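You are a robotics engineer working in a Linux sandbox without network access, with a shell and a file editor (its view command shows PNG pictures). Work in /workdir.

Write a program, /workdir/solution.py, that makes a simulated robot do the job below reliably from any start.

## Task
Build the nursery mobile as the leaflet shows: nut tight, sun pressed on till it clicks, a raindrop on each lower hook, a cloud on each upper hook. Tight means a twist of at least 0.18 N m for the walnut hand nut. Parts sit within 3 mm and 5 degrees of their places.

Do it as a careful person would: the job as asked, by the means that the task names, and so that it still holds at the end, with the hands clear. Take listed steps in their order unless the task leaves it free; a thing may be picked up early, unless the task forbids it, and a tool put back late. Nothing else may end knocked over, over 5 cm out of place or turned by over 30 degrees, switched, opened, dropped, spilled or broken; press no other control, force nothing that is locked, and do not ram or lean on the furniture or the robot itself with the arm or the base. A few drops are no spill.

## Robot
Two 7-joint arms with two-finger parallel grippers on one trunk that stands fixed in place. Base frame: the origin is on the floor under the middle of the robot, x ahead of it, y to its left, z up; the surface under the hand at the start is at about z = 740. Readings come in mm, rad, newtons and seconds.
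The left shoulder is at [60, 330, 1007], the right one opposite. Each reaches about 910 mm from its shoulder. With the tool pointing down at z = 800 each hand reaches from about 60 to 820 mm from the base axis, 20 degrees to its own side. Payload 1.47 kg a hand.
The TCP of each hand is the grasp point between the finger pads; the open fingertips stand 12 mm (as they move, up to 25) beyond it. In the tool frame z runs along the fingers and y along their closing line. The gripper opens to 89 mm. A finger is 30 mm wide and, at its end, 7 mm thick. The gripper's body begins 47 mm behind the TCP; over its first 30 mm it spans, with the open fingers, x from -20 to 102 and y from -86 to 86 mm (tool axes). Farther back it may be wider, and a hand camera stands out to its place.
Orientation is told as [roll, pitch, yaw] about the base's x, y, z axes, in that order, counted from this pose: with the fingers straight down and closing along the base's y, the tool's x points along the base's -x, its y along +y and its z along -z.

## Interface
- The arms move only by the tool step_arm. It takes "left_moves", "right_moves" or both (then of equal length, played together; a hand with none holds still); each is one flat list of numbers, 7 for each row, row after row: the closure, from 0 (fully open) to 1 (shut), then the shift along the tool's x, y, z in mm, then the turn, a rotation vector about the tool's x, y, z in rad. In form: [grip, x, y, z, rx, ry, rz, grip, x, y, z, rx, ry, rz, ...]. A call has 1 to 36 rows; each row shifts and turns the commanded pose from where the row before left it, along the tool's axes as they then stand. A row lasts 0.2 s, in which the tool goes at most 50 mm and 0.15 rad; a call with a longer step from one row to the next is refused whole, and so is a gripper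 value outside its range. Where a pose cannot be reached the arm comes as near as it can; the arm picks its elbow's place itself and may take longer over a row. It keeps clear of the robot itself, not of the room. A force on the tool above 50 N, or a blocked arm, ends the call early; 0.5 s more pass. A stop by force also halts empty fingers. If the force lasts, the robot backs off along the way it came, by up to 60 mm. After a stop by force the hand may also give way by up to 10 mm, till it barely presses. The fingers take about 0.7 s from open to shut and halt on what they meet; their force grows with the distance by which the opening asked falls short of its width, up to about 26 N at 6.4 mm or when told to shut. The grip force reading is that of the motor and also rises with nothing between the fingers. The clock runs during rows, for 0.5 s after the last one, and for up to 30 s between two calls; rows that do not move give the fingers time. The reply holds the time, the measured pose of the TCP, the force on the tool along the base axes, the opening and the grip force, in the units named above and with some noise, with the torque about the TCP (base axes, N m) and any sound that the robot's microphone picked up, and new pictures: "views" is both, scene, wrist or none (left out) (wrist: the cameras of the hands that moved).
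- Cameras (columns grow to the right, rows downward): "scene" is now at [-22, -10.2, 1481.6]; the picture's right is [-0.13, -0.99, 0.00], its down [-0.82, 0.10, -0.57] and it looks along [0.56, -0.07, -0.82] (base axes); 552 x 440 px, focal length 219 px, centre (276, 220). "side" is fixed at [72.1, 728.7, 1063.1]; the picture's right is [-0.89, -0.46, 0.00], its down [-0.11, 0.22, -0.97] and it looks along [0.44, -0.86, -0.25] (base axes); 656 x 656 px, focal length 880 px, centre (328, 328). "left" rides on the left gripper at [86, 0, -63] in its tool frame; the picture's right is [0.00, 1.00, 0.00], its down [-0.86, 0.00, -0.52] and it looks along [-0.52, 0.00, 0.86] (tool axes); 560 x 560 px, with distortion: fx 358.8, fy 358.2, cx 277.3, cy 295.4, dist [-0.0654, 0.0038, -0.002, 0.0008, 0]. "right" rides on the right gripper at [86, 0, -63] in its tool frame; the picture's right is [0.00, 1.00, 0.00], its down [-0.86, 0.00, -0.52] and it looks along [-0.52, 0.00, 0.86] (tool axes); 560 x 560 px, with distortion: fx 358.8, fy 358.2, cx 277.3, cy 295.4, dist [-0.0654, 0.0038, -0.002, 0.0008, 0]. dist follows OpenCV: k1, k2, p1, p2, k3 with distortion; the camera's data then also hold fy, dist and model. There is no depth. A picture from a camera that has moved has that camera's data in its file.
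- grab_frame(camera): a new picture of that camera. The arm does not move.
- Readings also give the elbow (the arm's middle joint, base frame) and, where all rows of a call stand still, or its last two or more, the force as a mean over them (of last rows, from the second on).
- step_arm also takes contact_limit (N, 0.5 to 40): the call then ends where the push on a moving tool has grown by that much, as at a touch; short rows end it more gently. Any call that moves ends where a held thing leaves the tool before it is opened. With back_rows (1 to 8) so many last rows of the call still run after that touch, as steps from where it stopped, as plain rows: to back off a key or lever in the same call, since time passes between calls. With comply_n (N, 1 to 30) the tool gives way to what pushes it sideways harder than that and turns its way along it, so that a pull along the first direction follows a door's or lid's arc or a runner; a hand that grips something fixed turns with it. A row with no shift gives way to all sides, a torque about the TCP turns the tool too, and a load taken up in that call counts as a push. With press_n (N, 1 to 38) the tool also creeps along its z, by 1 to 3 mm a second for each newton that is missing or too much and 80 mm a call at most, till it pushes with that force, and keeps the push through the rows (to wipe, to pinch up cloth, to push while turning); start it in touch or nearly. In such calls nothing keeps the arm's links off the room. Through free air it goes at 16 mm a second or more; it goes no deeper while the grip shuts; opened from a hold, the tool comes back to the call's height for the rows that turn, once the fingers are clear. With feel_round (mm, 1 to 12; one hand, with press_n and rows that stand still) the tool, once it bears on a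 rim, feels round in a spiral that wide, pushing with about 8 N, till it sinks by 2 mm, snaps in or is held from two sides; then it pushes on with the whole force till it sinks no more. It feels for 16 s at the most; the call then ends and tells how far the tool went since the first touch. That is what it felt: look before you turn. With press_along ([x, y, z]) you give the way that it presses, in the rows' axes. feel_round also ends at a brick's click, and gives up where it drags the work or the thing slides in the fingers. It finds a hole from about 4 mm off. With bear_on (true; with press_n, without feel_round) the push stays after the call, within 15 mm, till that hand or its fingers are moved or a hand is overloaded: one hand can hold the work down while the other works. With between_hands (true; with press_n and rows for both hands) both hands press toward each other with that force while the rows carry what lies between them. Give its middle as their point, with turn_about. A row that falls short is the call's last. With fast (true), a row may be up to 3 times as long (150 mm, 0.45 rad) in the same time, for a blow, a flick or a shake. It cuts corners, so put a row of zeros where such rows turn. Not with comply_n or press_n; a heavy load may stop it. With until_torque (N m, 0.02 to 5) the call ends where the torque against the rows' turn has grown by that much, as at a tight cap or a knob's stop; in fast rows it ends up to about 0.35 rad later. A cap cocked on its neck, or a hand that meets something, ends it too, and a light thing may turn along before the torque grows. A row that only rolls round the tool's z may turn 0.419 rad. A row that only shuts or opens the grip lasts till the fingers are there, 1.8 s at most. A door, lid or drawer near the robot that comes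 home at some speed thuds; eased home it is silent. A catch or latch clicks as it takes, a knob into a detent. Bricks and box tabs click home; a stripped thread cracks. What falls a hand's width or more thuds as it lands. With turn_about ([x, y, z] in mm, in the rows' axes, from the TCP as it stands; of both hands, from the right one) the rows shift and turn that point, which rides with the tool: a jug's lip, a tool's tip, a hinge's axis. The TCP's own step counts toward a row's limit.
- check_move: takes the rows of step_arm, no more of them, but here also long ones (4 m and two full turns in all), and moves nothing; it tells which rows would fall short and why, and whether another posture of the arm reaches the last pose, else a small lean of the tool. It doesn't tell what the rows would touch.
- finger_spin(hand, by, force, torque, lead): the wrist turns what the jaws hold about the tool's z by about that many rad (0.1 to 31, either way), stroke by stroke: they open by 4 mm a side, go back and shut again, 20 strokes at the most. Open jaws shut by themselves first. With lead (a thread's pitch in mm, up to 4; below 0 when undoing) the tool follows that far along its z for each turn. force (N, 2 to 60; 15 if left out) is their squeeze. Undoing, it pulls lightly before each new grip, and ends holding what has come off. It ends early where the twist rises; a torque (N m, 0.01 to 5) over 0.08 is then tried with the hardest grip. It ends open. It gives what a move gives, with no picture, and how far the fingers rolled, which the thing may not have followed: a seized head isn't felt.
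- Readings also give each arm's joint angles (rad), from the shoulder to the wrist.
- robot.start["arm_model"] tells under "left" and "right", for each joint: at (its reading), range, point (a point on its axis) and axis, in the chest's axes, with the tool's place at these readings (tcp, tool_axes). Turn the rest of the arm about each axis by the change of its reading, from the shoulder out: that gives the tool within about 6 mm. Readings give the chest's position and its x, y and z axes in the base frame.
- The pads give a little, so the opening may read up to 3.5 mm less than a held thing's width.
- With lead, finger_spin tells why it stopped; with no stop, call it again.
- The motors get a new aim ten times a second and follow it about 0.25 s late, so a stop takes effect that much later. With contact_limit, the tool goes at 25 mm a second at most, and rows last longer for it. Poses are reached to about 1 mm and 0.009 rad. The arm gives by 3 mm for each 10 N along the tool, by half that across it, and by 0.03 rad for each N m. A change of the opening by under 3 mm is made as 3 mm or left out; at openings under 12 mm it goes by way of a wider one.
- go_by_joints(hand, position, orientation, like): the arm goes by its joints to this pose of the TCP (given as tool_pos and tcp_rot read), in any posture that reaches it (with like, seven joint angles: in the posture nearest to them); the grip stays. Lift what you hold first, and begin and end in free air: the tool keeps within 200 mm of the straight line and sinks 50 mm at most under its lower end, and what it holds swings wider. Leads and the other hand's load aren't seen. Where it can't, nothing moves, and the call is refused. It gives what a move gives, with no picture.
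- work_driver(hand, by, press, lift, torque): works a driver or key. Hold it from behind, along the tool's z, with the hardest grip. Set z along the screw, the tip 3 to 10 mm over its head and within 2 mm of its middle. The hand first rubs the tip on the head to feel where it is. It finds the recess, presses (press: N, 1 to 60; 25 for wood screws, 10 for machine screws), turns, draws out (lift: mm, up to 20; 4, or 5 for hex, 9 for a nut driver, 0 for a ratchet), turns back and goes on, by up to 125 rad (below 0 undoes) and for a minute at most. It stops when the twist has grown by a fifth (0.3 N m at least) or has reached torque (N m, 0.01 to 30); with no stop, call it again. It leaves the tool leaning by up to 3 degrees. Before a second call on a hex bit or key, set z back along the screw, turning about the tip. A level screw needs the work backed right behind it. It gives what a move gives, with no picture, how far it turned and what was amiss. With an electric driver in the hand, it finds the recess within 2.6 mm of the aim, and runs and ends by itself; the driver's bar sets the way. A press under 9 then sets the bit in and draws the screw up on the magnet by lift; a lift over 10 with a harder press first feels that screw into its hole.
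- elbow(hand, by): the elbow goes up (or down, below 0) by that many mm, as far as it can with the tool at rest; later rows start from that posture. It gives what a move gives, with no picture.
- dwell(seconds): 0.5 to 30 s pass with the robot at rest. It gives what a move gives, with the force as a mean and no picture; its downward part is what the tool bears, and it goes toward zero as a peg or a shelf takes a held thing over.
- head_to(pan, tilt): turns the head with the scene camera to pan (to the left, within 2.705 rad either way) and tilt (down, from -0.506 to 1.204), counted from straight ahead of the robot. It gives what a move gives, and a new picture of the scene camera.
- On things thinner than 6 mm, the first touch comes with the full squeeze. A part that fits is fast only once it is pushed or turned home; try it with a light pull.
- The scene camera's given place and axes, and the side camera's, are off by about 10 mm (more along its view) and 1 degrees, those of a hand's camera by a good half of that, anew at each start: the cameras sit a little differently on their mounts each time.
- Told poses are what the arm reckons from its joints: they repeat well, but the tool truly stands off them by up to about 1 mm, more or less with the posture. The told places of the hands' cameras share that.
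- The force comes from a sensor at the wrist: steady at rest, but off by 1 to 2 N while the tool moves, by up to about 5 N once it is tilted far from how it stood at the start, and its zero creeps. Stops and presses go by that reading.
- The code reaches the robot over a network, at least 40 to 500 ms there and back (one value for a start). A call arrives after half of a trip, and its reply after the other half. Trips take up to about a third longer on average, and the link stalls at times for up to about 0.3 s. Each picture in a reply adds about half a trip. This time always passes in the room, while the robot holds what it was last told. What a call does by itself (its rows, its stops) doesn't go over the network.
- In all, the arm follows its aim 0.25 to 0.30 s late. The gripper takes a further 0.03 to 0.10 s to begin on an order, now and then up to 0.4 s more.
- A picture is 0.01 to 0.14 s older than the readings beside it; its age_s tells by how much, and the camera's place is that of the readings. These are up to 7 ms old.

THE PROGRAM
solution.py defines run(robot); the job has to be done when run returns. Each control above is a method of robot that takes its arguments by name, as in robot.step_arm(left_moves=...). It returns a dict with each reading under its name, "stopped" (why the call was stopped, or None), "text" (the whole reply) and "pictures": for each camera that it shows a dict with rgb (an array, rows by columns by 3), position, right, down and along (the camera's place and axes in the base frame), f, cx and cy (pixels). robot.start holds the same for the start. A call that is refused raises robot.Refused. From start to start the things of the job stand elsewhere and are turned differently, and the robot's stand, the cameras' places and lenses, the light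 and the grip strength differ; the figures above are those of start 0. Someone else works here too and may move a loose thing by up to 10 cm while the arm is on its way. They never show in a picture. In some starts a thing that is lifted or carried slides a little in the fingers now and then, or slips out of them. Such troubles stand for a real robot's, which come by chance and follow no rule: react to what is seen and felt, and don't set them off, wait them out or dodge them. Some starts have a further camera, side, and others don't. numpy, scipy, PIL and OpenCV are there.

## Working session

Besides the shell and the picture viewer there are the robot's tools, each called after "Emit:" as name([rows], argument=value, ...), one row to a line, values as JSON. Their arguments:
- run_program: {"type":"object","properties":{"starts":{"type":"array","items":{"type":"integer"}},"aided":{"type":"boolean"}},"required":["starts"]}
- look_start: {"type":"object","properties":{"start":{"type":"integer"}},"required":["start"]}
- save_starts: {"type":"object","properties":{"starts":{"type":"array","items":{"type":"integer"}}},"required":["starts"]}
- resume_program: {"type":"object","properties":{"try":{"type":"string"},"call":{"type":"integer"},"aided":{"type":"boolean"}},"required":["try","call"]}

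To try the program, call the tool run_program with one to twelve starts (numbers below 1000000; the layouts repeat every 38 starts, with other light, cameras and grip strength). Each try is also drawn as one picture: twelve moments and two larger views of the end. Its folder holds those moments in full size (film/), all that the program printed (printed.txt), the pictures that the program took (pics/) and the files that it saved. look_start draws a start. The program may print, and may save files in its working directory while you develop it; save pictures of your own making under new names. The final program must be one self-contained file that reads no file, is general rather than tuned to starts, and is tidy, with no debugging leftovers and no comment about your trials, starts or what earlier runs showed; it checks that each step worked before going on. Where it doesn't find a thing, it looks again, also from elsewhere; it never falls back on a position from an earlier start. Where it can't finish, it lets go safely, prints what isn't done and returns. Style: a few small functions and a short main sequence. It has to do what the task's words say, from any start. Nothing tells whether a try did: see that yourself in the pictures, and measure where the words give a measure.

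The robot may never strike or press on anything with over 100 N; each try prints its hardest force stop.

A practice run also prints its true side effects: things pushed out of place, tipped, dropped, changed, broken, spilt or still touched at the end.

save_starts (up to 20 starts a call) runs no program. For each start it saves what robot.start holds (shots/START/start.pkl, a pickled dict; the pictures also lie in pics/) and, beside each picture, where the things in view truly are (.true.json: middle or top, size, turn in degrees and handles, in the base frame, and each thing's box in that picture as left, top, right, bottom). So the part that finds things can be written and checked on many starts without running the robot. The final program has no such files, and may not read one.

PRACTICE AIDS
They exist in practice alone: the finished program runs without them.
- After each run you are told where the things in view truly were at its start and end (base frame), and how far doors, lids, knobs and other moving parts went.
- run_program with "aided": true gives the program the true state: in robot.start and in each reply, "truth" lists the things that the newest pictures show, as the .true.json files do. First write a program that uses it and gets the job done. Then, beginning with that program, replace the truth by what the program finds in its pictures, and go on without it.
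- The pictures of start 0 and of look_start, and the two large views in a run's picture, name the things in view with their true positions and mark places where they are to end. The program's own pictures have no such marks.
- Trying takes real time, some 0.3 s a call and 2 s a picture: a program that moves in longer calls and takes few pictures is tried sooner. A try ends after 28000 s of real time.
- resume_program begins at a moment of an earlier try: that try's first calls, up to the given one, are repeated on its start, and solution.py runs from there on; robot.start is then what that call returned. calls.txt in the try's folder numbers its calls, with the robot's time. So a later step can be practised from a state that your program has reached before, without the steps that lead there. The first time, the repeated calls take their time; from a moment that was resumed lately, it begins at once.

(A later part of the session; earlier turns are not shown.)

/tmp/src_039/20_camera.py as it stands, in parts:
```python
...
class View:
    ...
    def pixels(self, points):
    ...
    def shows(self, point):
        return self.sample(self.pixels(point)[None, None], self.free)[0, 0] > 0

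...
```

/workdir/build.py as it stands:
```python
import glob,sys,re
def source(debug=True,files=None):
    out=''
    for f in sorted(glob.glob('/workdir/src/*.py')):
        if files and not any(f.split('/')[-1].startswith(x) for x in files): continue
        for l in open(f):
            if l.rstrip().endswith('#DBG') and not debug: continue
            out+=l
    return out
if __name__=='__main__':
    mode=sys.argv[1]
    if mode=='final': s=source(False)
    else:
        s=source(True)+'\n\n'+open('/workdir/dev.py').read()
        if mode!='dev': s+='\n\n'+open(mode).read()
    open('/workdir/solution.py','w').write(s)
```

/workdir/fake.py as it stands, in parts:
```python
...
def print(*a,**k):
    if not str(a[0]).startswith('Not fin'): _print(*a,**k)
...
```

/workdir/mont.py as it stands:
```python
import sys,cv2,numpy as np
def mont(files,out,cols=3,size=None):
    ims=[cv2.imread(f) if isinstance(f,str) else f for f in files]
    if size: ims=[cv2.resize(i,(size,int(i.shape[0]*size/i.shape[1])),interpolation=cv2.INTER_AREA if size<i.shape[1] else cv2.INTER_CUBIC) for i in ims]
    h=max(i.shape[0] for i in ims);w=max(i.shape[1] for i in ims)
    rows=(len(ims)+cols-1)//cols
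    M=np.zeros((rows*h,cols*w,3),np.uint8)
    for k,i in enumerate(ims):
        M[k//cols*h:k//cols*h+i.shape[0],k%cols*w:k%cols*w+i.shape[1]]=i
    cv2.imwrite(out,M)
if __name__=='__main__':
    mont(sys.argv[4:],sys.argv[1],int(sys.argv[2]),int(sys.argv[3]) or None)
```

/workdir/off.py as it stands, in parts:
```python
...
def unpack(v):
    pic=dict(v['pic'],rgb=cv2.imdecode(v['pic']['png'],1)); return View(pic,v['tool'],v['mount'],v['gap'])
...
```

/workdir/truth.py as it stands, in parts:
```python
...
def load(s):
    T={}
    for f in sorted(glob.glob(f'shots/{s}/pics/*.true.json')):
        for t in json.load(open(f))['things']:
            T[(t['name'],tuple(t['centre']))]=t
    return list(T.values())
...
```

```bash
cd /workdir; ./sh 039_start77 TROUBLE 150 200 | cut -c1-200 | grep -v '^identify' | head -120
```

```text
160 294s TROUBLE the left hand was held up
180 323s gone large cross [334.4 234. 746.4]
180 323s pick large cross left [419.2 249.7 746.3] worth 13.86 grip 0
185 336s   seen large cross 0.88 [419.3 249.9 746.5] [ 0.  0.2 0.2 0. -0. -0. ] TRUE e[-0.7 -0.1 -0.5] yaw 0 tilt 0/0
189 342s   shut 34.00 [ 0. -0.1 0.8] [ 0.1 0.  0.6 0. -0.  0. ]
190 343s   learn 0.72 0.75 [-0.7 -0.1 -0.  0. -0.1 0.1] TRUE e[-0.3 0.6 -0.5] yaw 0 tilt 0/0
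197 356s hold large cross 34.00 0.86 slid 0.86 [-0.1 0.  0.1 -0.  0.  0.1] TRUE e[-0.4 0.7 -1. ] yaw -0 tilt 0/0
197 356s track post 0.48 [410.  42.4 751. ] [ 0.1 0.4 0.  0. -0.  0. ]
199 366s   tap [0. 0.] short -1.55 [0.2 0. 0.1]
202 372s confirm large cross 0.76 [-0.4 -0. -0.4 -0.1 0.  0.1] TRUE e[-0.  0.4 -0. ] yaw -0 tilt 0/0
202 372s === STEP 8 stack sleeve
202 372s pick sleeve left [483.8 214.2 746.6] worth 15.14 grip 0
208 381s   seen sleeve 0.79 [483.8 214.5 746.5] [-0.1 0.3 -0.1 -0.  0.  0. ] TRUE e[-0.2 0.5 -0.5] yaw 0 tilt 0/0
212 388s   shut 20.40 [-0.1 0.  0.6] [-0.1 0. -0.5 0. -0.  0. ]
213 389s   learn 0.63 0.65 [ 0.7 -0.  0.  0. -0. -0. ] TRUE e[ 0.5 0.3 -0.4] yaw 0 tilt 0/0
218 399s hold sleeve 20.40 0.65 slid 0.66 [-0. -0.1 -0.  0. -0. -0. ] TRUE e[ 0.7 -0.4 -0.1] yaw 0 tilt 0/1
218 399s track post 0.43 [409.6 42.8 750.6] [-0.4 0.4 -0.4 -0.  0. -0. ]
221 412s   tap [0. 0.] short 0.10 [ 0.1 -0.2 0.1]
224 418s confirm sleeve 0.63 [-0.1 0.1 0.1 0.7 0.5 0. ] TRUE e[ 0.6 0.8 -0. ] yaw 0 tilt 0/0
224 418s === STEP 9 stack small cross
224 418s pick small cross right [ 480.1 -159.6 746. ] worth 14.76 grip 0
231 431s   seen small cross 0.90 [ 480.3 -160.2 746.5] [ 0.2 -0.7 0.5 0.  0.  0.1] TRUE e[ 0.3 -0.2 -0.5] yaw -0 tilt 0/0
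235 438s   shut 34.00 [-0.2 -0.6 -0.7] [-0.5 0.  0.3 -0.  0.2 -0. ]
236 439s   learn 0.85 0.87 [-0.2 -0.  0. -0. -0.1 -0. ] TRUE e[-0.3 -0.8 -0.8] yaw -0 tilt 0/0
242 450s hold small cross 34.00 0.87 slid 0.87 [-0.  0. -0. -0. -0.  0.1] TRUE e[ 0.3 -0.5 -0.3] yaw -0 tilt 0/0
242 450s track post 0.65 [409.9 42.2 750.3] [ 0.3 -0.6 -0.7 -0. -0. -0. ]
244 458s   tap [0. 0.] short -0.75 [-0.4 -0.6 -0.7]
247 464s confirm small cross 0.68 [ 0.2 -0. -0.6 -0.2 0.1 -0.2] TRUE e[-0.1 -0.8 -0. ] yaw -0 tilt 0/0
247 464s === STEP 10 stack red ring
247 464s pick red ring left [298.  86.2 746.8] worth 10.41 grip 2
255 477s   seen red ring 0.91 [298.1 86. 746.6] [ 0.2 -0.2 -0.2 0.  0.  0. ] TRUE e[ 0.1 -0. -0.4] yaw 0 tilt 0/0
259 484s   shut 26.00 [ 0.  0.1 -0.1] [ 0.3 -0.  0.3 0.  0.  0. ]
260 485s   learn 0.85 0.86 [-1.3 0.1 0. -0.  0.  0. ] TRUE e[ 1.2 -0. -0.6] yaw 0 tilt 0/0
267 499s hold red ring 26.00 0.73 slid 0.77 [ 0.1 -0.  0.9 -0.  0.1 0. ] TRUE e[-1.1 -1.8 -0.2] yaw 0 tilt 0/1
267 499s track post 0.70 [409.8 42.6 751.4] [-0.  0.3 0.4 -0. -0.  0. ]
269 507s   tap [0. 0.] short 0.20 [-0.7 -0.3 1.2]
272 512s confirm red ring 0.71 [ 0.6 2.1 0.  0.1 -0.1 -0. ] TRUE e[-0.2 -0.4 -0. ] yaw 0 tilt 0/0
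272 512s === STEP 11 stack nut
272 512s pick nut right [231.4 -66.6 746.8] worth 14.93 grip 0
279 524s   seen nut 0.86 [231.2 -67.1 746.8] [-0.2 -0.4 0.  0.  0.  0. ] TRUE e[ 0.2 -0.1 -0.2] yaw 0 tilt 0/0
283 531s   shut 29.60 [-0.5 -0.6 -0.3] [ 0.7 0. -0.3 -0.  0.1 -0. ]
284 532s   learn 0.82 0.83 [-0.2 0.  0. -0.  0.  0. ] TRUE e[-0.1 -0.1 -0.1] yaw 0 tilt 0/0
290 543s hold nut 29.60 0.77 slid 0.77 [ 0.  0. -0.1 0. -0.1 -0. ] TRUE e[ 0.1 -0.3 0.3] yaw 0 tilt 0/0
290 543s track post 0.74 [409.8 42.3 751.3] [ 0. -0.3 0.3 -0.  0. -0. ]
292 549s   tap [0. 0.] short -0.20 [-0.1 -1.2 0.8]
295 555s confirm nut 0.53 [ 0.  0.1 0.1 0.1 -0.4 0. ] TRUE e[-0.2 0.3 0.2] yaw 0 tilt 0/0
295 555s === STEP 12 tighten
302 569s steady left [454.3 84.3 799.2] [-6.4 7.7 25.1] idle [-0.8 0.2 -0.3]
303 571s steady left [454.2 84.4 799.2] [-5.  6.1 25.8] idle [-0.8 0.2 -0.3]
304 573s steady left [454.2 84.4 799.2] [-4.2 4.5 25. ] idle [-0.8 0.2 -0.3]
305 575s steady left [454.1 84.5 799.2] [-2.7 2.9 25.8] idle [-0.8 0.2 -0.3]
311 585s track nut 0.61 [409.8 42. 937.9] [-0.1 -0.2 -0.3 0. -0.  0. ]
313 651s spin [409.3 41.9 960.8] time: 651.2 [fingers rolled: 18.326]
314 711s spin [408.  40. 960.4] time: 711.2 [fingers rolled: 15.708]
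315 745s STOP finger_spin the twist at the wrist rose to the torque asked for
315 745s spin [408.4 39.6 960.5] time: 745.3 [fingers rolled: 4.154 stopped: the twist at the wrist rose to the torque asked for]
318 754s === STEP 13 stack sun
318 754s pick sun right [537.4 -71.1 746.7] worth 9.33 grip 0
327 768s   seen sun 0.79 [538.2 -72.1 746.8] [ 0.7 -0.9 0.1 0.  0. -0.6] TRUE e[ 0.2 -0.1 -0.2] yaw 1 tilt 0/0
330 774s   shut 40.00 [-0.4 -0.5 0.1] [ 0.1 -0. -0.6 -0. -0. -0. ]
331 775s   learn 0.60 0.78 [ 1.8 0.  0.  0.  0. -0. ] TRUE e[-1.4 0.7 0.3] yaw 1 tilt 0/0
337 789s hold sun 39.60 0.83 slid 0.85 [ 0.5 0.2 -0.8 0.  0.4 -0. ] TRUE e[1.1 0.9 0. ] yaw 1 tilt 0/0
337 789s track post 0.62 [410.6 41.4 751.2] [ 0.8 -0.7 0.2 0.  0. -0. ]
339 796s   tap [0. 0.] short -1.27 [-0.1 -0.6 0.2]
342 801s confirm sun 0.68 [ 0.2 -0.1 0. -0.5 -0.1 -1.8] TRUE e[0.6 0.4 0.4] yaw 3 tilt 0/0
342 801s === STEP 14 press_sun
345 808s sun top [ 410.7  41. 1005. ] 1005.40
347 811s HEARD snap
347 811s pressed True [ 413.3  43.9 1003.7] [-1. -1.3 23.9]
348 814s === STEP 15 hang raindrop 0
348 814s pick raindrop left [ 261.2 -165.5 746.5] worth 14.44 grip 2
352 822s   seen raindrop 0.86 [ 261.4 -166.2 746.5] [ 0.2 -0.7 0.1 0.  0.  0.3] TRUE e[ 0.4 -0.2 -0.5] yaw 1 tilt 0/0
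355 828s   shut 2.40 [-0.1 0.1 -1.4] [-0.2 0.  0.2 -0.  0.  0. ]
356 829s   learn 0.84 0.90 [-0.1 0.2 0. -0. -0.  0. ] TRUE e[ 0.3 0.2 -0.4] yaw 1 tilt 0/1
361 838s hold raindrop 2.40 0.90 slid 0.90 [-0.2 0.  0.4 -0.  0.1 -0. ] TRUE e[ 0.5 0.2 -0.5] yaw 0 tilt 3/4
361 838s track large cross 0.85 [410.6 41.7 848.9] [ 0.  0.3 -0.1 0. -0. -0.6]
368 849s confirm raindrop 0.66 [-0.4 -0.1 0.1 0.1 0.2 0.3] TRUE e[ 0.3 0.6 -0.5] yaw 0 tilt 0/0
368 849s === STEP 16 hang raindrop 1
368 849s pick raindrop right [ 371.2 -293.8 737. ] worth 14.78 grip 2
372 856s   seen raindrop 0.79 [ 369.8 -292.8 737. ] [-1.4 1.  0.1 0. -0. -0.3] TRUE e[-1.1 1.3 -3. ] yaw 0 tilt 0/0
375 862s   shut 2.40 [-0.2 -0.7 0.1] [ 0.2 -0.  0.1 0. -0.1 -0. ]
376 863s   learn 0.79 0.86 [ 0.4 -0.1 0.  0.1 -0. -0. ] TRUE e[-1.3 0.9 -2.9] yaw 0 tilt 0/0
381 873s hold raindrop 2.40 0.81 slid 0.81 [-0.2 0.1 0.4 -0.1 -0.2 0. ] TRUE e[-0.3 1.8 -3.6] yaw -0 tilt 3/4
381 873s track large cross 0.82 [409.9 41.6 848.7] [-0.7 -0.1 -0.3 -0.  0.  0.3]
388 883s confirm raindrop 0.65 [ 1.7 0.2 0.1 0.2 -0.7 -0.5] TRUE e[-1.1 -0.1 -0.5] yaw 0 tilt 0/1
388 883s === STEP 17 hang raindrop 3
388 883s pick raindrop right [ 289. -282.6 739.3] worth 15.05 grip 2
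393 892s   seen raindrop 0.82 [ 288.3 -283.4 739.4] [-0.7 -0.8 0.1 -0. -0. -0.3] TRUE e[-0.7 -0.4 -0.6] yaw -0 tilt 0/0
396 898s   shut 2.40 [-0.5 -0.4 -0.1] [ 0. -0.  0.7 -0. -0.1 0. ]
397 899s   learn 0.79 0.87 [ 0.5 0. -0. -0.  0. -0. ] TRUE e[-0.3 -0.3 -0.8] yaw -0 tilt 0/0
398 901s STOP step_arm stopped in row 2 (right hand): the held thing left the tool; the commanded pose is now the measured one
403 910s hold raindrop 0.00 0.00 slid 0.00 [ 0.1 0.  0.4 -0.  0.  0. ] TRUE e[109.8 -82.8 33.6] yaw -89 tilt 3/0
403 910s TROUBLE the raindrop is not in the hand
411 926s on mobile raindrop 0.05 [-6.8 -1.9 1. -7.  0.1 1. ] TRUE e[ 70.1 -79.8  0.3] yaw -89 tilt 7/0
428 950s pick raindrop right [ 287.3 -285.3 739.4] worth 14.26 grip 2
433 961s   seen raindrop 0.82 [ 286.8 -286.2 739.5] [-0.5 -0.9 0.1 -0.  0.  1.2] TRUE e[-0.2 -1.2 -0.5] yaw -0 tilt 0/0
436 967s   shut 2.40 [-0.6 -0.2 -0.1] [ 0. -0. -0.  0. -0.1 0. ]
437 968s   learn 0.77 0.87 [ 0.6 -0.1 -0.  0.1 0. -0. ] TRUE e[-0.5 -0.8 -0.7] yaw -0 tilt 0/0
442 978s hold raindrop 2.40 0.88 slid 0.88 [-0.4 0.1 0.4 -0. -0.4 0. ] TRUE e[-0.2 -0.1 -0.6] yaw -1 tilt 3/3
442 978s track large cross 0.83 [411.  41.6 848.8] [ 1.1 0. -0.2 -0.  0. -0.4]
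449 989s confirm raindrop 0.68 [-0.7 1.2 0.  0.6 0.1 -0.7] TRUE e[ 0.9 -0.3 -0.5] yaw -0 tilt 0/1
449 989s === STEP 18 hang raindrop 2
449 989s aside raindrop [ 221.5 -289.2 737.3] 15.58 [ 223.3 -223.6 747. ]
449 989s pick raindrop right [ 221.5 -289.2 737.3] worth 14.80 grip body
454 998s   seen raindrop 0.83 [ 219.5 -290.4 737.5] [-2. -1.1 0.2 0. -0. -0.2] TRUE e[-2.5 -1.1 -2.5] yaw 1 tilt 0/0
457 1004s   shut 20.40 [-0.6 -0.3 0.2] [-0.3 0.  0.7 0. -0.2 -0. ]
458 1005s   learn 0.75 0.79 [-1.4 0.1 -0.  0.  0.  0. ] TRUE e[-3.8 -1.3 -2. ] yaw 2 tilt 1/0
466 1021s   seen raindrop 0.91 [ 223. -220.3 746.7] [-0.4 5.2 -0.3 -0. -0. -4.9] TRUE e[ 0.  0.8 -0.3] yaw -3 tilt 0/0
466 1021s pick raindrop right [ 223. -220.3 746.7] worth 15.59 grip 2
469 1025s   seen raindrop 0.00 [ 222.9 -221.  746.7] [-0. -0.6 0.  0. -0. -0.3] TRUE e[-0.  0.1 -0.3] yaw -3 tilt 0/0
469 1025s TROUBLE the raindrop is not where it was
486 1047s gone raindrop [ 223. -220.3 746.7]
504 1083s inspect raindrop 0.37 0.53 TRUE e[ -0.6  5.4 -46. ] yaw -81 tilt 0/1
504 1083s aside raindrop [412.4 126.4 747. ] 14.69 [414.3 221.9 747. ]
504 1083s pick raindrop left [412.4 126.4 747. ] worth 4.81 grip body
508 1090s   seen raindrop 0.01 [410.7 125. 747.1] [-1.7 -1.4 0.1 0. -0.  7.9] TRUE e[ -2.3  4. -45.9] yaw -73 tilt 0/1
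508 1090s TROUBLE the raindrop is not where it was
526 1120s gone raindrop [412.4 126.4 747. ]
550 1168s inspect raindrop 0.37 0.19 TRUE e[ 53.8 146.5 -161.1] yaw 73 tilt 77/4
553 1173s inspect raindrop 0.35 0.12 TRUE e[-13.4 21.7 -65.2] yaw -3 tilt 96/1
```

```bash
cd /workdir; grep -n "" runs/039_start77/notes.txt | sed -n '/ 469 \|:469 /,$p' | cut -d: -f2- | grep -v POSTURE | cut -c1-170 | head -150
```

```text
469 1025s   seen raindrop 0.00 [ 222.9 -221.  746.7] [-0. -0.6 0.  0. -0. -0.3] TRUE e[-0.  0.1 -0.3] yaw -3 tilt 0/0
469 1025s TROUBLE the raindrop is not where it was
486 1047s gone raindrop [ 223. -220.3 746.7]
486 1047s identify raindrop 0.33 TRUE e[-57.  -9.5 -42.6] yaw -43 tilt 98/1
486 1047s identify raindrop 0.28 TRUE e[ 5.1 14.4 -46.1] yaw -5 tilt 0/0
486 1047s identify raindrop 0.12 TRUE e[ 29.6 197. -98.6] yaw -42 tilt 104/6
486 1047s identify raindrop 0.29 TRUE e[ 3.1 -56.9 -47.6] yaw -28 tilt 112/1
486 1047s identify raindrop 0.24 TRUE e[-20.3 -36.9 -44.3] yaw -6 tilt 91/1
486 1047s identify raindrop 0.12 TRUE e[ 181.6 159.9 -144.9] yaw -20 tilt 0/4
486 1047s identify raindrop 0.20 TRUE e[ 190.8 158.4 -147.5] yaw 87 tilt 29/4
486 1047s identify raindrop 0.29 TRUE e[ 2.1  8.3 -40.1] yaw 4 tilt 2/1
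486 1047s identify raindrop 0.17 TRUE e[ 119.2 143. -166.5] yaw 68 tilt 93/4
486 1047s    cloud ('[ 447.7 -272.1 741. ]', 'TRUE e[ 2.7 -0. -3.5] yaw 1 tilt 15/13')
486 1047s    raindrop LOST
486 1047s    cloud ('[294.3 -24.7 746.3]', 'TRUE e[ 0.3 0.3 -0.2] yaw 1 tilt 0/0')
486 1047s    cloud ('[ 368.2 -141.6 746.3]', 'TRUE e[ 0.2 0.4 -0.2] yaw -0 tilt 0/0')
486 1047s    cloud ('[368.8 -74.6 746.4]', 'TRUE e[-0.2 0.4 -0.1] yaw 1 tilt 0/0')
502 1076s identify raindrop 0.30 TRUE e[ 51.2  0.8 -20.8] yaw -85 tilt 10/0
502 1076s identify raindrop 0.17 TRUE e[-60.2 -12. -22.1] yaw 60 tilt 0/1
502 1076s identify raindrop 0.23 TRUE e[ 19.8 12.8 -43.3] yaw -33 tilt 9/1
502 1076s identify raindrop 0.37 TRUE e[-19.9 -35. -71.4] yaw -19 tilt 106/1
502 1076s identify raindrop 0.40 TRUE e[ 67.2 -21.4 -31. ] yaw -2 tilt 10/17
502 1076s identify raindrop 0.32 TRUE e[ 55.3  0.4 -22. ] yaw -88 tilt 0/0
502 1076s identify raindrop 0.12 TRUE e[ 34.2 169.6 -145. ] yaw 88 tilt 0/4
504 1083s inspect raindrop 0.37 0.53 TRUE e[ -0.6  5.4 -46. ] yaw -81 tilt 0/1
504 1083s    cloud ('[ 447.7 -272.1 741. ]', 'TRUE e[ 2.7 -0. -3.5] yaw 1 tilt 15/13')
504 1083s    raindrop ('[412.4 126.4 747. ]', 'TRUE e[ -0.6  5.4 -46. ] yaw -81 tilt 0/1')
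504 1083s    cloud ('[294.3 -24.7 746.3]', 'TRUE e[ 0.3 0.3 -0.2] yaw 1 tilt 0/0')
504 1083s    cloud ('[ 368.2 -141.6 746.3]', 'TRUE e[ 0.2 0.4 -0.2] yaw -0 tilt 0/0')
504 1083s    cloud ('[368.8 -74.6 746.4]', 'TRUE e[-0.2 0.4 -0.1] yaw 1 tilt 0/0')
504 1083s aside raindrop [412.4 126.4 747. ] 14.69 [414.3 221.9 747. ]
504 1083s pick raindrop left [412.4 126.4 747. ] worth 4.81 grip body
508 1090s   seen raindrop 0.01 [410.7 125. 747.1] [-1.7 -1.4 0.1 0. -0.  7.9] TRUE e[ -2.3  4. -45.9] yaw -73 tilt 0/1
508 1090s TROUBLE the raindrop is not where it was
526 1120s gone raindrop [412.4 126.4 747. ]
526 1120s identify raindrop 0.28 TRUE e[ 4. -71. -39.] yaw -23 tilt 88/1
526 1120s identify raindrop 0.34 TRUE e[-71.4 -6.8 -43.3] yaw -25 tilt 102/1
526 1120s identify raindrop 0.28 TRUE e[-61.8 11.5 -38.5] yaw -39 tilt 87/1
526 1120s identify raindrop 0.26 TRUE e[-70.3 -14.8 -25.9] yaw -49 tilt 13/1
526 1120s identify raindrop 0.12 TRUE e[ 45.8 165.2 -170.5] yaw 52 tilt 105/4
526 1120s identify raindrop 0.15 TRUE e[ 192.2 160.2 -151.8] yaw 87 tilt 33/4
526 1120s identify raindrop 0.17 TRUE e[-20.5 -35.7  0. ] yaw -82 tilt 0/0
526 1120s    cloud ('[ 447.7 -272.1 741. ]', 'TRUE e[ 2.7 -0. -3.5] yaw 1 tilt 15/13')
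526 1120s    raindrop LOST
526 1120s    cloud ('[294.3 -24.7 746.3]', 'TRUE e[ 0.3 0.3 -0.2] yaw 1 tilt 0/0')
526 1120s    cloud ('[ 368.2 -141.6 746.3]', 'TRUE e[ 0.2 0.4 -0.2] yaw -0 tilt 0/0')
526 1120s    cloud ('[368.8 -74.6 746.4]', 'TRUE e[-0.2 0.4 -0.1] yaw 1 tilt 0/0')
547 1157s identify raindrop 0.30 TRUE e[ 64.9 10.6 -22.2] yaw 40 tilt 0/0
547 1157s identify raindrop 0.22 TRUE e[ 66.8 -7.1 -43.5] yaw 13 tilt 105/0
547 1157s identify raindrop 0.19 TRUE e[-62.4 17.1 -21.9] yaw -84 tilt 0/1
547 1157s identify raindrop 0.35 TRUE e[ 199.  171.3 -159.2] yaw -44 tilt 74/4
547 1157s identify raindrop 0.37 TRUE e[ 25.2 185.9 -157.2] yaw 39 tilt 68/4
547 1157s identify raindrop 0.10 TRUE e[ 141.3 151.2 -145. ] yaw -64 tilt 0/4
547 1157s identify raindrop 0.16 TRUE e[ 110.7 137.2 -160. ] yaw 40 tilt 74/4
547 1157s identify raindrop 0.35 TRUE e[ -9.5 33.3 -46.5] yaw -43 tilt 12/1
547 1157s identify raindrop 0.32 TRUE e[ 192.8 160.5 -147. ] yaw -89 tilt 33/4
550 1168s inspect raindrop 0.37 0.19 TRUE e[ 53.8 146.5 -161.1] yaw 73 tilt 77/4
553 1173s inspect raindrop 0.35 0.12 TRUE e[-13.4 21.7 -65.2] yaw -3 tilt 96/1
556 1179s inspect raindrop 0.35 0.25 TRUE e[ 183.8 150.1 -145. ] yaw 6 tilt 0/4
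558 1181s inspect raindrop 0.32 0.19 TRUE e[ 188.4 155.2 -145. ] yaw 18 tilt 0/4
558 1181s    cloud ('[ 447.7 -272.1 741. ]', 'TRUE e[ 2.7 -0. -3.5] yaw 1 tilt 15/13')
558 1181s    raindrop LOST
558 1181s    cloud ('[294.3 -24.7 746.3]', 'TRUE e[ 0.3 0.3 -0.2] yaw 1 tilt 0/0')
558 1181s    cloud ('[ 368.2 -141.6 746.3]', 'TRUE e[ 0.2 0.4 -0.2] yaw -0 tilt 0/0')
558 1181s    cloud ('[368.8 -74.6 746.4]', 'TRUE e[-0.2 0.4 -0.1] yaw 1 tilt 0/0')
578 1213s identify raindrop 0.21 TRUE e[ -1.9 -63.2 -43.2] yaw 78 tilt 101/1
578 1213s identify raindrop 0.15 TRUE e[ -6.8 14.9 -46. ] yaw 1 tilt 0/0
578 1213s identify raindrop 0.31 TRUE e[-12.9 -38.8 -39.9] yaw -17 tilt 19/0
578 1213s identify raindrop 0.31 TRUE e[-60.9 -12.7 -22.1] yaw 66 tilt 0/1
578 1213s identify raindrop 0.29 TRUE e[-61.2 -12.8 -22.1] yaw 65 tilt 0/1
578 1213s identify raindrop 0.17 TRUE e[ 6.2 94.5 -0. ] yaw 20 tilt 0/1
578 1213s identify raindrop 0.11 TRUE e[ 190.6 169.3 -145. ] yaw 23 tilt 0/4
578 1213s    cloud ('[ 447.7 -272.1 741. ]', 'TRUE e[ 2.7 -0. -3.5] yaw 1 tilt 15/13')
578 1213s    raindrop LOST
578 1213s    cloud ('[294.3 -24.7 746.3]', 'TRUE e[ 0.3 0.3 -0.2] yaw 1 tilt 0/0')
578 1213s    cloud ('[ 368.2 -141.6 746.3]', 'TRUE e[ 0.2 0.4 -0.2] yaw -0 tilt 0/0')
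578 1213s    cloud ('[368.8 -74.6 746.4]', 'TRUE e[-0.2 0.4 -0.1] yaw 1 tilt 0/0')
578 1213s TROUBLE no raindrop is to be seen
596 1247s identify raindrop 0.29 TRUE e[-58.3 -0.8 -24. ] yaw 90 tilt 12/1
596 1247s identify raindrop 0.26 TRUE e[ 73.4 -21.7 -34.1] yaw -0 tilt 0/17
596 1247s identify raindrop 0.25 TRUE e[-78.2 -0.2 -38.7] yaw 88 tilt 78/1
596 1247s identify raindrop 0.23 TRUE e[-79.  -3. -44.5] yaw -56 tilt 105/1
596 1247s identify raindrop 0.14 TRUE e[ 24.2 180.9 -157.9] yaw 37 tilt 73/4
596 1247s identify raindrop 0.16 TRUE e[ 193.  160.5 -153.9] yaw 88 tilt 33/4
596 1247s identify raindrop 0.16 TRUE e[ 103.4 153.1 -144.9] yaw -44 tilt 0/4
596 1247s identify raindrop 0.18 TRUE e[ 152.  142.8 -166.7] yaw -80 tilt 98/4
596 1247s    cloud ('[ 447.7 -272.1 741. ]', 'TRUE e[ 2.7 -0. -3.5] yaw 1 tilt 15/13')
596 1247s    raindrop LOST
596 1247s    cloud ('[294.3 -24.7 746.3]', 'TRUE e[ 0.3 0.3 -0.2] yaw 1 tilt 0/0')
596 1247s    cloud ('[ 368.2 -141.6 746.3]', 'TRUE e[ 0.2 0.4 -0.2] yaw -0 tilt 0/0')
596 1247s    cloud ('[368.8 -74.6 746.4]', 'TRUE e[-0.2 0.4 -0.1] yaw 1 tilt 0/0')
616 1284s identify raindrop 0.23 TRUE e[-63.3 17.2 -21.7] yaw -72 tilt 0/1
616 1284s identify raindrop 0.18 TRUE e[ 77.7 -6.8 -41.5] yaw -72 tilt 87/0
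616 1284s identify raindrop 0.26 TRUE e[ 41.4 -13. -36.3] yaw -68 tilt 76/0
616 1284s    cloud ('[ 447.7 -272.1 741. ]', 'TRUE e[ 2.7 -0. -3.5] yaw 1 tilt 15/13')
616 1284s    raindrop LOST
616 1284s    cloud ('[294.3 -24.7 746.3]', 'TRUE e[ 0.3 0.3 -0.2] yaw 1 tilt 0/0')
616 1284s    cloud ('[ 368.2 -141.6 746.3]', 'TRUE e[ 0.2 0.4 -0.2] yaw -0 tilt 0/0')
616 1284s    cloud ('[368.8 -74.6 746.4]', 'TRUE e[-0.2 0.4 -0.1] yaw 1 tilt 0/0')
636 1319s identify raindrop 0.27 TRUE e[ -0.9 -74. -43.8] yaw -16 tilt 106/1
636 1319s identify raindrop 0.23 TRUE e[-64.7 14.4 -40.2] yaw -31 tilt 89/1
636 1319s identify raindrop 0.24 TRUE e[ -4. -54.3 -56.3] yaw -0 tilt 62/1
636 1319s identify raindrop 0.19 TRUE e[ -51.8 -109.4  0. ] yaw 29 tilt 0/0
636 1319s identify raindrop 0.18 TRUE e[ 87.4 -19.1  4.4] yaw -63 tilt 13/0
636 1319s identify raindrop 0.24 TRUE e[-38.8 -48.7 -24.4] yaw -51 tilt 113/0
636 1319s identify raindrop 0.32 TRUE e[-52.6  0.6 -41.6] yaw 10 tilt 96/1
636 1319s    cloud ('[ 447.7 -272.1 741. ]', 'TRUE e[ 2.7 -0. -3.5] yaw 1 tilt 15/13')
636 1319s    raindrop LOST
636 1319s    cloud ('[294.3 -24.7 746.3]', 'TRUE e[ 0.3 0.3 -0.2] yaw 1 tilt 0/0')
636 1319s    cloud ('[ 368.2 -141.6 746.3]', 'TRUE e[ 0.2 0.4 -0.2] yaw -0 tilt 0/0')
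636 1319s    cloud ('[368.8 -74.6 746.4]', 'TRUE e[-0.2 0.4 -0.1] yaw 1 tilt 0/0')
636 1319s TROUBLE no raindrop is to be seen
636 1319s GAVE UP no raindrop is to be seen
636 1319s === STEP 19 hang cloud 2
636 1319s pick cloud right [294.3 -24.7 746.3] worth 14.71 grip 1
641 1333s   seen cloud 0.85 [294.4 -25.5 746.3] [ 0.1 -0.8 0.  0. -0. -0.6] TRUE e[ 0.4 -0.5 -0.2] yaw 0 tilt 0/0
645 1340s   shut 12.40 [-0.1 0. -1.1] [-0.5 -0.  0.3 -0.  0.2 -0. ]
646 1342s TROUBLE the fingers missed the cloud
665 1372s identify raindrop 0.71 TRUE e[ 0.3 0.5 -0.8] yaw -3 tilt 93/93
665 1372s    cloud ('[ 447.7 -272.1 741. ]', 'TRUE e[ 2.7 -0. -3.5] yaw 1 tilt 15/13')
665 1372s    raindrop ('[252.4 -13.4 759.2]', 'TRUE e[ 0.3 0.5 -0.8] yaw -3 tilt 93/93')
665 1372s    cloud ('[294.4 -25.5 746.3]', 'TRUE e[-1.6 2.5 -0.2] yaw -9 tilt 0/0')
665 1372s    cloud ('[ 368.2 -141.6 746.3]', 'TRUE e[ 0.2 0.4 -0.2] yaw -0 tilt 0/0')
665 1372s    cloud ('[368.8 -74.6 746.4]', 'TRUE e[-0.2 0.4 -0.1] yaw 1 tilt 0/0')
665 1372s aside raindrop [252.4 -13.4 759.2] 14.87 [ 221.4 -122.3 759.3]
665 1372s pick raindrop right [252.4 -13.4 759.2] worth 12.91 grip body
673 1388s   seen raindrop 0.90 [252.2 -13.4 759.9] [ -0.2  0.  0.8 -61.1 169.  9.5] TRUE e[0.1 0.5 0.5] yaw 0 tilt 93/93
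676 1394s   shut 20.80 [-0.2 -0.3 -0.8] [-0.5 0. -0.6 0. -0.  0. ]
677 1395s   learn 0.55 0.77 [ 0.7 -0.1 0. -0.  0.  0. ] TRUE e[-1.3 0.1 1. ] yaw 1 tilt 92/93
685 1412s   seen raindrop 0.84 [ 221.6 -122.  760.4] [ 0.4 0.2 0.5 0.1 -1.3 0.9] TRUE e[-1.  1.1 0.7] yaw -3 tilt 93/93
685 1412s pick cloud left [ 368.2 -141.6 746.3] worth 14.63 grip 0
690 1422s   seen cloud 0.83 [ 368.6 -142.  746.4] [ 0.4 -0.4 0.1 0.  0.  0.8] TRUE e[ 0.6 0. -0.1] yaw 0 tilt 0/0
693 1428s   shut 2.40 [ 0.8 0.1 -1.1] [-0.7 0.  0.3 0. -0. -0. ]
694 1429s   learn 0.85 0.85 [ 0.3 0. -0.  0.  0.  0. ] TRUE e[-0.2 -0.1 -0.1] yaw 0 tilt 0/0
699 1441s hold cloud 2.40 0.83 slid 0.82 [-0.4 0.  0.9 -0. -0.2 -0. ] TRUE e[ 0.1 -0.1 -0.5] yaw 1 tilt 4/4
699 1441s track small cross 0.84 [410.2 42.8 906.9] [-0.8 1.2 -0.1 0. -0. -0.6]
706 1452s confirm cloud 0.54 [-0.5 0.  0.  1.3 0.6 -0.2] TRUE e[0.6 0.2 0. ] yaw 0 tilt 0/2
706 1452s === STEP 20 hang cloud 1
706 1452s pick cloud right [368.8 -74.6 746.4] worth 14.64 grip 3
711 1461s   seen cloud 0.86 [369.2 -75.7 746.4] [ 0.3 -1.2 0.1 0. -0. -0.9] TRUE e[ 0.2 -0.7 -0.1] yaw -0 tilt 0/0
714 1466s   shut 2.40 [ 0.4 -0.1 -0.9] [ 0.6 0. -0.3 0. -0.  0. ]
715 1467s   learn 0.87 0.87 [ 0.3 0.1 -0. -0.  0. -0. ] TRUE e[ 0.4 -0.5 0.1] yaw -0 tilt 0/0
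721 1482s hold cloud 2.40 0.87 slid 0.86 [-0.1 -0. -0.4 0. -0.2 0. ] TRUE e[-0.3 -0.2 -0.2] yaw 0 tilt 3/2
721 1482s track small cross 0.82 [411.  42.6 906.8] [ 0.8 -0.2 -0.2 -0. -0. -0. ]
728 1493s confirm cloud 0.65 [-1.1 -1.5 0.1 -0.3 0.8 -0.4] TRUE e[ 1.4 1.1 -0. ] yaw 0 tilt 0/1
728 1493s === STEP 21 hang cloud 3
728 1493s pick cloud right [294.4 -25.5 746.3] worth 15.39 grip 1
732 1500s   seen cloud 0.85 [295.6 -28.4 746.4] [ 1.2 -2.9 0.1 0. -0.  8.6] TRUE e[-0.4 -0.4 -0.1] yaw -0 tilt 0/0
735 1506s   shut 2.40 [-0.1 0. -1. ] [-0.2 0.  0.5 0.  0. -0. ]
736 1507s   learn 0.86 0.86 [ 0.4 0.2 0. -0.1 0. -0. ] TRUE e[-0.5 0.1 -0.1] yaw -0 tilt 0/1
```

```bash
cd /workdir; cat off.py; cat t19.py; cat t22.py; ls runs/039_start77/ | grep survey
```

```text
import build,pickle,glob,time,sys
from mont import mont
exec(build.source()+open('/workdir/dev.py').read())
QUIET=[]
def note(*a):
    if a[0] not in QUIET: print(' '.join(fmt(x) for x in a))
def unpack(v):
    pic=dict(v['pic'],rgb=cv2.imdecode(v['pic']['png'],1)); return View(pic,v['tool'],v['mount'],v['gap'])
M=pickle.load(open('/workdir/mounts.pkl','rb'))
S0=pickle.load(open('/workdir/shots/0/start.pkl','rb'))
class Rb: start=S0
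np.set_printoptions(precision=2,suppress=True,linewidth=170)
def draw(v,sights_poses,box=None,f=3,pad=18,out=None):
    P=[]
    for sh,T in sights_poses:
        s,o,seen=v.outline(sh,T[None]); P.append(np.c_[s[0],unit(o[0])][seen[0]])
    P=np.vstack(P)
    if box is None:
        if not len(P): return np.zeros((out or 100,out or 100,3),np.uint8)
        c=(P[:,:2].min(0)+P[:,:2].max(0))/2; h=min(279,np.ptp(P[:,:2],axis=0).max()/2+pad); c=np.clip(c,h,559-h); box=np.r_[c-h,c+h].astype(int)
    if out: f=out/(box[2]-box[0])
    im=cv2.resize(np.ascontiguousarray(v.picture['rgb'][box[1]:box[3],box[0]:box[2],::-1]),None,fx=f,fy=f,interpolation=cv2.INTER_CUBIC)
    for x,y,nx,ny in P:
        a=(np.array([x,y])-box[:2]+.5)*f-.5; t=np.array([-ny,nx])*3
        cv2.line(im,tuple(((a-t)*16).astype(int).tolist()),tuple(((a+t)*16).astype(int).tolist()),(255,0,255),1,cv2.LINE_AA,4)
    return cv2.resize(im,(out,out)) if out else im
def label(im,t): cv2.putText(im,t,(3,12),0,.42,(0,0,255),1); return im
LOGS=sorted(glob.glob('/workdir/runs/02[01]*/log.pkl'))
from off import *
import os
if not os.environ.get('V'): QUIET+=['identify']
for f in sys.argv[1:]:
    r=pickle.load(open(f,'rb')); views=[unpack(v) for v in r['views']]; D['truth']=r['truth']
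    cell=Cell(Rb); cell.frame=cell.base.pose=r['frame']
    def no(*a): raise Trouble()
    cell.look_at=no
    t=time.time(); (find_post(cell,views) if any(t["name"]=="mobile post" and t["centre"][2]<853 for t in r["truth"]) else setattr(cell.first(POST),"pose",r["frame"]@pose(z=4))); identify(cell,views); bad=[]
    for p in cell.parts:
        if p.pose is None:
            T=[t for t in r['truth'] if NAMES.get(t['name']) is p.kind]
            bad.append((p.kind.name,'LOST',[(carried(inverse(cell.frame),np.array([t['centre']]))[0].round().tolist(),t['tilt']) for t in T] if len(T)==1 else ''))
        else:
            e=true_error(p,p.pose); v=[float(x) for x in e.split('[')[1].split(']')[0].split()]; a,b=map(float,e.split('tilt ')[1].split('/'))
            if size(np.array(v))>5 or abs(a-b)>12: bad.append((p.kind.name,e))
    print(f.split('/')[1],'%.0fs'%(time.time()-t),bad,flush=True)
# replays a step offline from a saved state, printing the postures of each swing
import sys,os
src=open('fake.py').read().split('for START in')[0]
exec(src)
run_,idx=sys.argv[1],int(sys.argv[2])
old=pickle.load(open('runs/%s/state_%02d.pkl'%(run_,idx),'rb'))
R=Fake(); R.start={**S0,**old['start']}; R.ch={a:Chain(R.start['arm_model'][a],np.array(R.start['chest position'])) for a in('left','right')}
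cell=Cell(R); cell.frame=old['frame']
for p,(w,m) in zip(things(cell),old['parts']): p.pose,p.mounted=w,m
for a,(m,o) in zip(cell.arms,old['arms']): a.mount,a.opening=m,o; a.swing(a.chain.solve(a.rest)[0])
if os.environ.get('PRE'): exec(os.environ['PRE'])
_sw=Arm.swing
def sw(s,*ps):
    for p in ps:
        T,P,_=s.chain.forward(p); print(s.side,'q',p.round(2),'tcp',T[0,:3,3].round(),'z',T[0,:3,2].round(2),'x',T[0,:3,0].round(2),'elbow',P[0,3].round(),'wrist',P[0,4].round(),P[0,6].round())
    _sw(s,*ps)
Arm.swing=sw
VERB=1
exec(sys.argv[3])
rec_068_survey.pkl
rec_180_survey.pkl
rec_428_survey.pkl
rec_486_survey.pkl
rec_502_survey.pkl
rec_526_survey.pkl
rec_547_survey.pkl
rec_578_survey.pkl
rec_596_survey.pkl
rec_616_survey.pkl
rec_636_survey.pkl
rec_665_survey.pkl
```

```bash
cd /workdir; export OMP_NUM_THREADS=1; cat > t30.py <<'E'
from off import *
r=pickle.load(open(sys.argv[1],'rb')); views=[unpack(v) for v in r['views']]
for t in r['truth']:
    if 'rain' in t['name'] or 'cloud' in t['name']: print(t['name'],t['centre'],t['tilt'],t['yaw'])
P=np.array(eval(sys.argv[2]),float)
ims=[]
for v in views:
    if v.shows(P):
        c=np.clip(v.pixels(P),110,449).astype(int); ims.append(cv2.resize(np.ascontiguousarray(v.picture['rgb'][c[1]-110:c[1]+110,c[0]-110:c[0]+110,::-1]),(400,400),interpolation=cv2.INTER_CUBIC))
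while len(ims)%3: ims.append(ims[0]*0)
cv2.imwrite('/tmp/a.png',np.vstack([np.hstack(ims[i:i+3]) for i in range(0,len(ims),3)][:2]))
E
python t30.py runs/039_start77/rec_578_survey.pkl "(270,-40,770)"
```

```text
blue felt raindrop [331.0, 44.0, 825.0] 0 -92.0
white felt cloud [447.0, -279.0, 771.0] 13 -109.0
blue felt raindrop [490.0, 39.0, 825.0] 1 -92.0
white felt cloud [368.0, -142.0, 774.0] 0 -63.0
blue felt raindrop [413.0, 121.0, 825.0] 1 178.0
white felt cloud [294.0, -25.0, 774.0] 0 -121.0
blue felt raindrop [293.0, -329.0, 1191.0] 18 -92.0
white felt cloud [369.0, -75.0, 774.0] 0 176.0
blue felt raindrop [314.0, -43.0, 917.0] 35 -62.0
blue felt raindrop [356.0, -232.0, 916.0] 18 -92.0
blue felt raindrop [524.0, -222.0, 916.0] 18 -62.0
blue felt raindrop [531.0, -37.0, 916.0] 18 -92.0
blue felt raindrop [242.0, -142.0, 916.0] 35 -2.0
blue felt raindrop [261.0, -307.0, 916.0] 18 -62.0
blue felt raindrop [434.0, -325.0, 915.0] 18 -92.0
blue felt raindrop [438.0, -125.0, 916.0] 18 -92.0
blue felt raindrop [289.0, -95.0, 956.0] 35 -2.0
blue felt raindrop [266.0, -286.0, 956.0] 35 -62.0
blue felt raindrop [488.0, -302.0, 953.0] 18 -122.0
blue felt raindrop [499.0, -81.0, 953.0] 18 -92.0
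blue felt raindrop [266.0, -107.0, 915.0] 18 -62.0
blue felt raindrop [259.0, -335.0, 916.0] 18 -122.0
blue felt raindrop [392.0, -136.0, 917.0] 36 -62.0
blue felt raindrop [271.0, -87.0, 957.0] 37 -62.0
blue felt raindrop [319.0, -298.0, 953.0] 20 -122.0
blue felt raindrop [432.0, -281.0, 957.0] 37 -91.0
blue felt raindrop [441.0, -90.0, 957.0] 37 -62.0
blue felt raindrop [227.0, -220.0, 869.0] 3 -97.0
blue felt raindrop [223.0, -221.0, 779.0] 0 -2.0
blue felt raindrop [224.0, -221.0, 811.0] 1 -2.0
blue felt raindrop [245.0, -282.0, 848.0] 0 -75.0
blue felt raindrop [222.0, -289.0, 784.0] 0 -75.0
blue felt raindrop [222.0, -289.0, 772.0] 0 -75.0
blue felt raindrop [497.0, 40.0, 840.0] 13 -91.0
blue felt raindrop [518.0, 39.0, 845.0] 5 -92.0
blue felt raindrop [523.0, 38.0, 859.0] 3 -91.0
blue felt raindrop [558.0, 13.0, 900.0] 5 -69.0
blue felt raindrop [453.0, -149.0, 906.0] 13 -6.0
blue felt raindrop [288.0, -286.0, 852.0] 0 56.0
blue felt raindrop [288.0, -285.0, 772.0] 0 56.0
blue felt raindrop [336.0, 43.0, 837.0] 17 -92.0
blue felt raindrop [322.0, 44.0, 842.0] 13 -91.0
blue felt raindrop [301.0, 44.0, 847.0] 5 -91.0
blue felt raindrop [298.0, 44.0, 862.0] 4 -92.0
blue felt raindrop [260.0, 40.0, 878.0] 5 -93.0
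blue felt raindrop [372.0, -142.0, 860.0] 10 -73.0
blue felt raindrop [371.0, -295.0, 852.0] 0 -53.0
blue felt raindrop [371.0, -294.0, 772.0] 0 -53.0
blue felt raindrop [413.0, 128.0, 840.0] 13 177.0
blue felt raindrop [413.0, 149.0, 845.0] 6 178.0
blue felt raindrop [413.0, 154.0, 859.0] 4 178.0
blue felt raindrop [430.0, 197.0, 917.0] 4 -179.0
blue felt raindrop [409.0, 52.0, 1072.0] 21 -165.0
blue felt raindrop [262.0, -167.0, 859.0] 1 -174.0
blue felt raindrop [261.0, -166.0, 779.0] 1 -174.0
```

View /tmp/a.png

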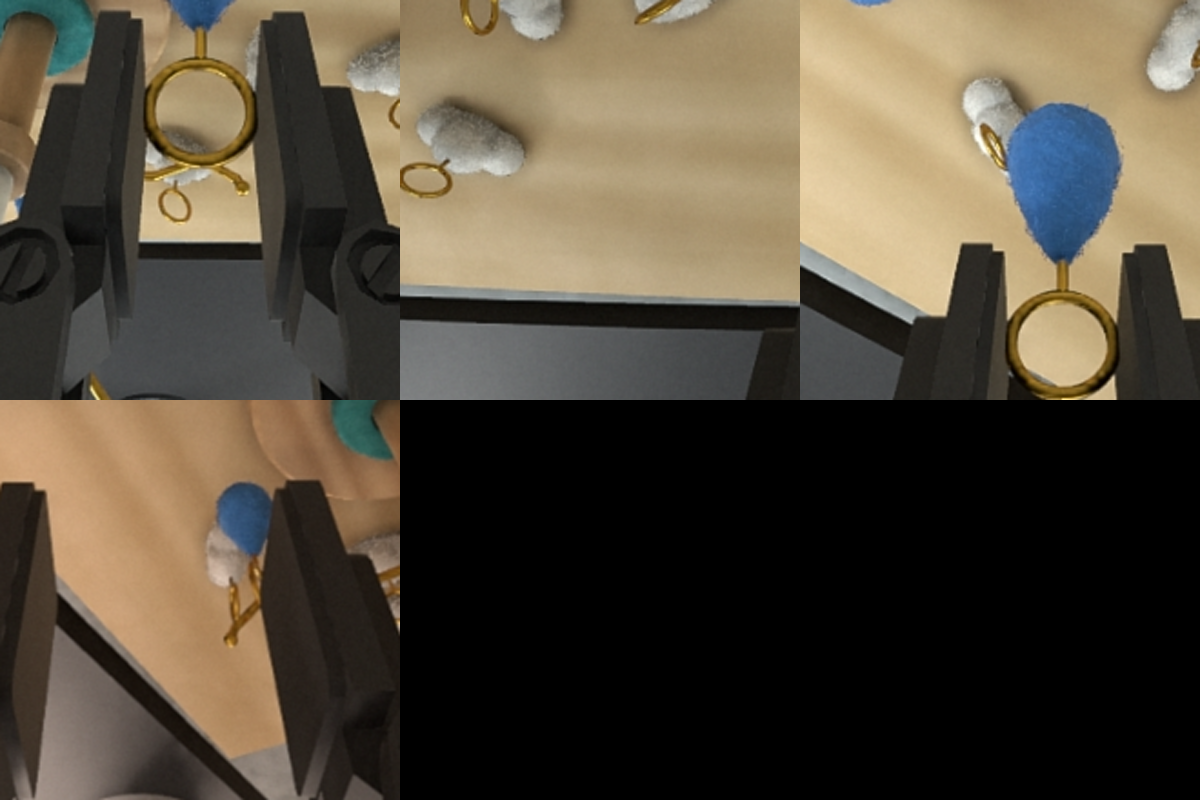

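```bash
cd /workdir; for s in 78 84 89; do echo == $s; ./sh 039_start$s "hang cloud" 60 170 | grep "STEP\|hold\|confirm\|TROUBLE\|STOP\|pick"; done
```

```text
== 78
437 959s === STEP 19 hang cloud 3
437 959s pick cloud left [ 299.3 -119.3 747.2] worth 14.72 grip 0
450 982s hold cloud 2.50 0.77 slid 0.79 [-0.3 0.3 0.8 -0.2 0.3 -0. ] TRUE e[0.4 0.2 0.6] yaw -1 tilt 3/3
457 993s confirm cloud 0.60 [ 0.  0.7 0.1 1.1 0.5 -0.5] TRUE e[-0.6 -0.4 0. ] yaw -0 tilt 0/1
457 993s === STEP 20 hang cloud 2
457 993s pick cloud left [ 427.2 -216.8 746.9] worth 14.35 grip 0
468 1012s hold cloud 2.50 0.82 slid 0.82 [-0. -0.  0.1 0. -0.  0. ] TRUE e[-0.4 -0.2 -0.4] yaw -0 tilt 3/3
475 1023s confirm cloud 0.64 [ 0.7 0.7 0.2 0.6 -1.3 -0.5] TRUE e[ 0.2 -0.9 0. ] yaw -0 tilt 0/2
475 1023s === STEP 21 hang cloud 0
475 1023s pick cloud right [ 385.5 -309.1 745.1] worth 15.21 grip 0
489 1048s hold cloud 2.50 0.84 slid 0.84 [-0.1 -0.  0.1 0. -0.1 0. ] TRUE e[-0.4 0.3 1.1] yaw 0 tilt 4/4
496 1058s confirm cloud 0.53 [-0.4 0.2 0.1 0.  1. -2.4] TRUE e[ 0.6 -0.8 -0. ] yaw 2 tilt 0/1
496 1058s === STEP 22 hang cloud 1
496 1058s pick cloud right [ 467.8 -291.8 746.7] worth 15.62 grip 0
507 1077s hold cloud 2.50 0.83 slid 0.83 [-0.2 0.1 0.1 -0.1 -0.1 0. ] TRUE e[ 1. -0.9 0.2] yaw -1 tilt 3/3
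514 1087s confirm cloud 0.40 [ -1.5  0.7  0.1 -0.  0.1 -12.6] TRUE e[ 1.7 -1.2 -1. ] yaw 15 tilt 0/1
== 84
435 1090s === STEP 19 hang cloud 3
435 1090s pick cloud right [ 467.9 -165.7 746.6] worth 14.91 grip 1
448 1118s hold cloud 2.30 0.82 slid 0.83 [ 0.  0.1 -0.2 -0.1 -0.1 -0. ] TRUE e[-0.4 0.8 -0.1] yaw -0 tilt 3/4
455 1130s confirm cloud 0.62 [-0.3 -1.  0.1 0.7 0.7 16.8] TRUE e[-0.1 1.2 -1. ] yaw -18 tilt 0/1
455 1130s === STEP 20 hang cloud 2
455 1130s pick cloud left [ 486.4 -262.3 746.7] worth 14.92 grip 1
467 1158s hold cloud 2.30 0.80 slid 0.80 [ 0. -0.1 -0.  0.1 -0.  0. ] TRUE e[0.7 0.4 0.5] yaw 0 tilt 4/4
474 1170s confirm cloud 0.78 [ 1.1 1.4 0.1 1.6 -1.8 -0.6] TRUE e[-0.1 0.5 0. ] yaw 0 tilt 0/2
474 1170s === STEP 21 hang cloud 0
474 1170s pick cloud right [ 468.1 -103.9 747.3] worth 15.34 grip 1
487 1199s hold cloud 2.30 0.84 slid 0.84 [-0.2 0.1 -0.1 -0. -0. -0. ] TRUE e[-0.2 1.2 0.5] yaw 0 tilt 3/3
494 1211s confirm cloud 0.67 [-0.2 -0.  0.2 -0.6 0.7 0.7] TRUE e[-0.1 1. -0. ] yaw -1 tilt 0/1
494 1211s === STEP 22 hang cloud 1
494 1211s pick cloud right [ 470.9 -341.8 740. ] worth 15.60 grip 0
506 1236s hold cloud 2.30 0.77 slid 0.77 [ 0.2 0.1 -0.3 -0.  0.1 -0. ] TRUE e[-0.5 1.  0.6] yaw -0 tilt 3/3
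513 1248s confirm cloud 0.52 [ 0.7 0.3 0.1 -0.3 -1.7 0.4] TRUE e[ 0.1 0.4 -0. ] yaw 0 tilt 0/2
== 89
503 1122s === STEP 19 hang cloud 2
503 1122s pick cloud right [ 333.7 -222.  752.5] worth 15.49 grip body
521 1156s pick cloud left [ 302.6  2.4 1011.3] worth 13.78 grip 0
539 1192s hold cloud 2.50 0.72 slid 0.72 [ 0. -0.  0.4 -0.  0.1 0. ] TRUE e[-0.5 -0.  1. ] yaw 3 tilt 3/5
546 1203s confirm cloud 0.56 [ 0.4 -0.7 0.2 0.3 0.3 12.2] TRUE e[-1.4 1.6 -0. ] yaw -13 tilt 0/0
546 1203s === STEP 20 hang cloud 1
546 1203s pick cloud left [ 558.9 -202.7 744.5] worth 14.56 grip 1
558 1228s hold cloud 2.50 0.80 slid 0.79 [-0.2 0.  0.7 0.  0.2 0. ] TRUE e[ 0.5 -0.1 -2.6] yaw -0 tilt 3/4
565 1238s confirm cloud 0.75 [ 0.2 0.7 0.1 1.2 -1.4 0.1] TRUE e[-0. -0. 0.] yaw -0 tilt 0/2
565 1238s === STEP 21 hang cloud 3
565 1238s pick cloud right [ 464.4 -237.8 739.8] worth 15.00 grip 0
578 1262s hold cloud 2.50 0.83 slid 0.83 [-0.  0. -0.6 -0.  0.  0. ] TRUE e[-0.7 0.4 -0.3] yaw -0 tilt 3/4
585 1273s confirm cloud 0.62 [ 0.2 0.4 0.1 -0.1 0.7 -0.7] TRUE e[-1.5 -0.4 -0. ] yaw -1 tilt 0/1
585 1273s === STEP 22 hang cloud 0
585 1273s pick cloud right [ 423.1 -182.5 746.5] worth 15.26 grip 0
595 1293s hold cloud 2.50 0.84 slid 0.84 [ 0. -0.1 -0.2 0. -0.1 -0. ] TRUE e[-0.1 0.3 0.1] yaw -0 tilt 3/4
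602 1304s confirm cloud 0.61 [ 0. -0.7 0.1 -1.3 -0.9 0.5] TRUE e[-0. -0. -0.] yaw -1 tilt 0/2
```

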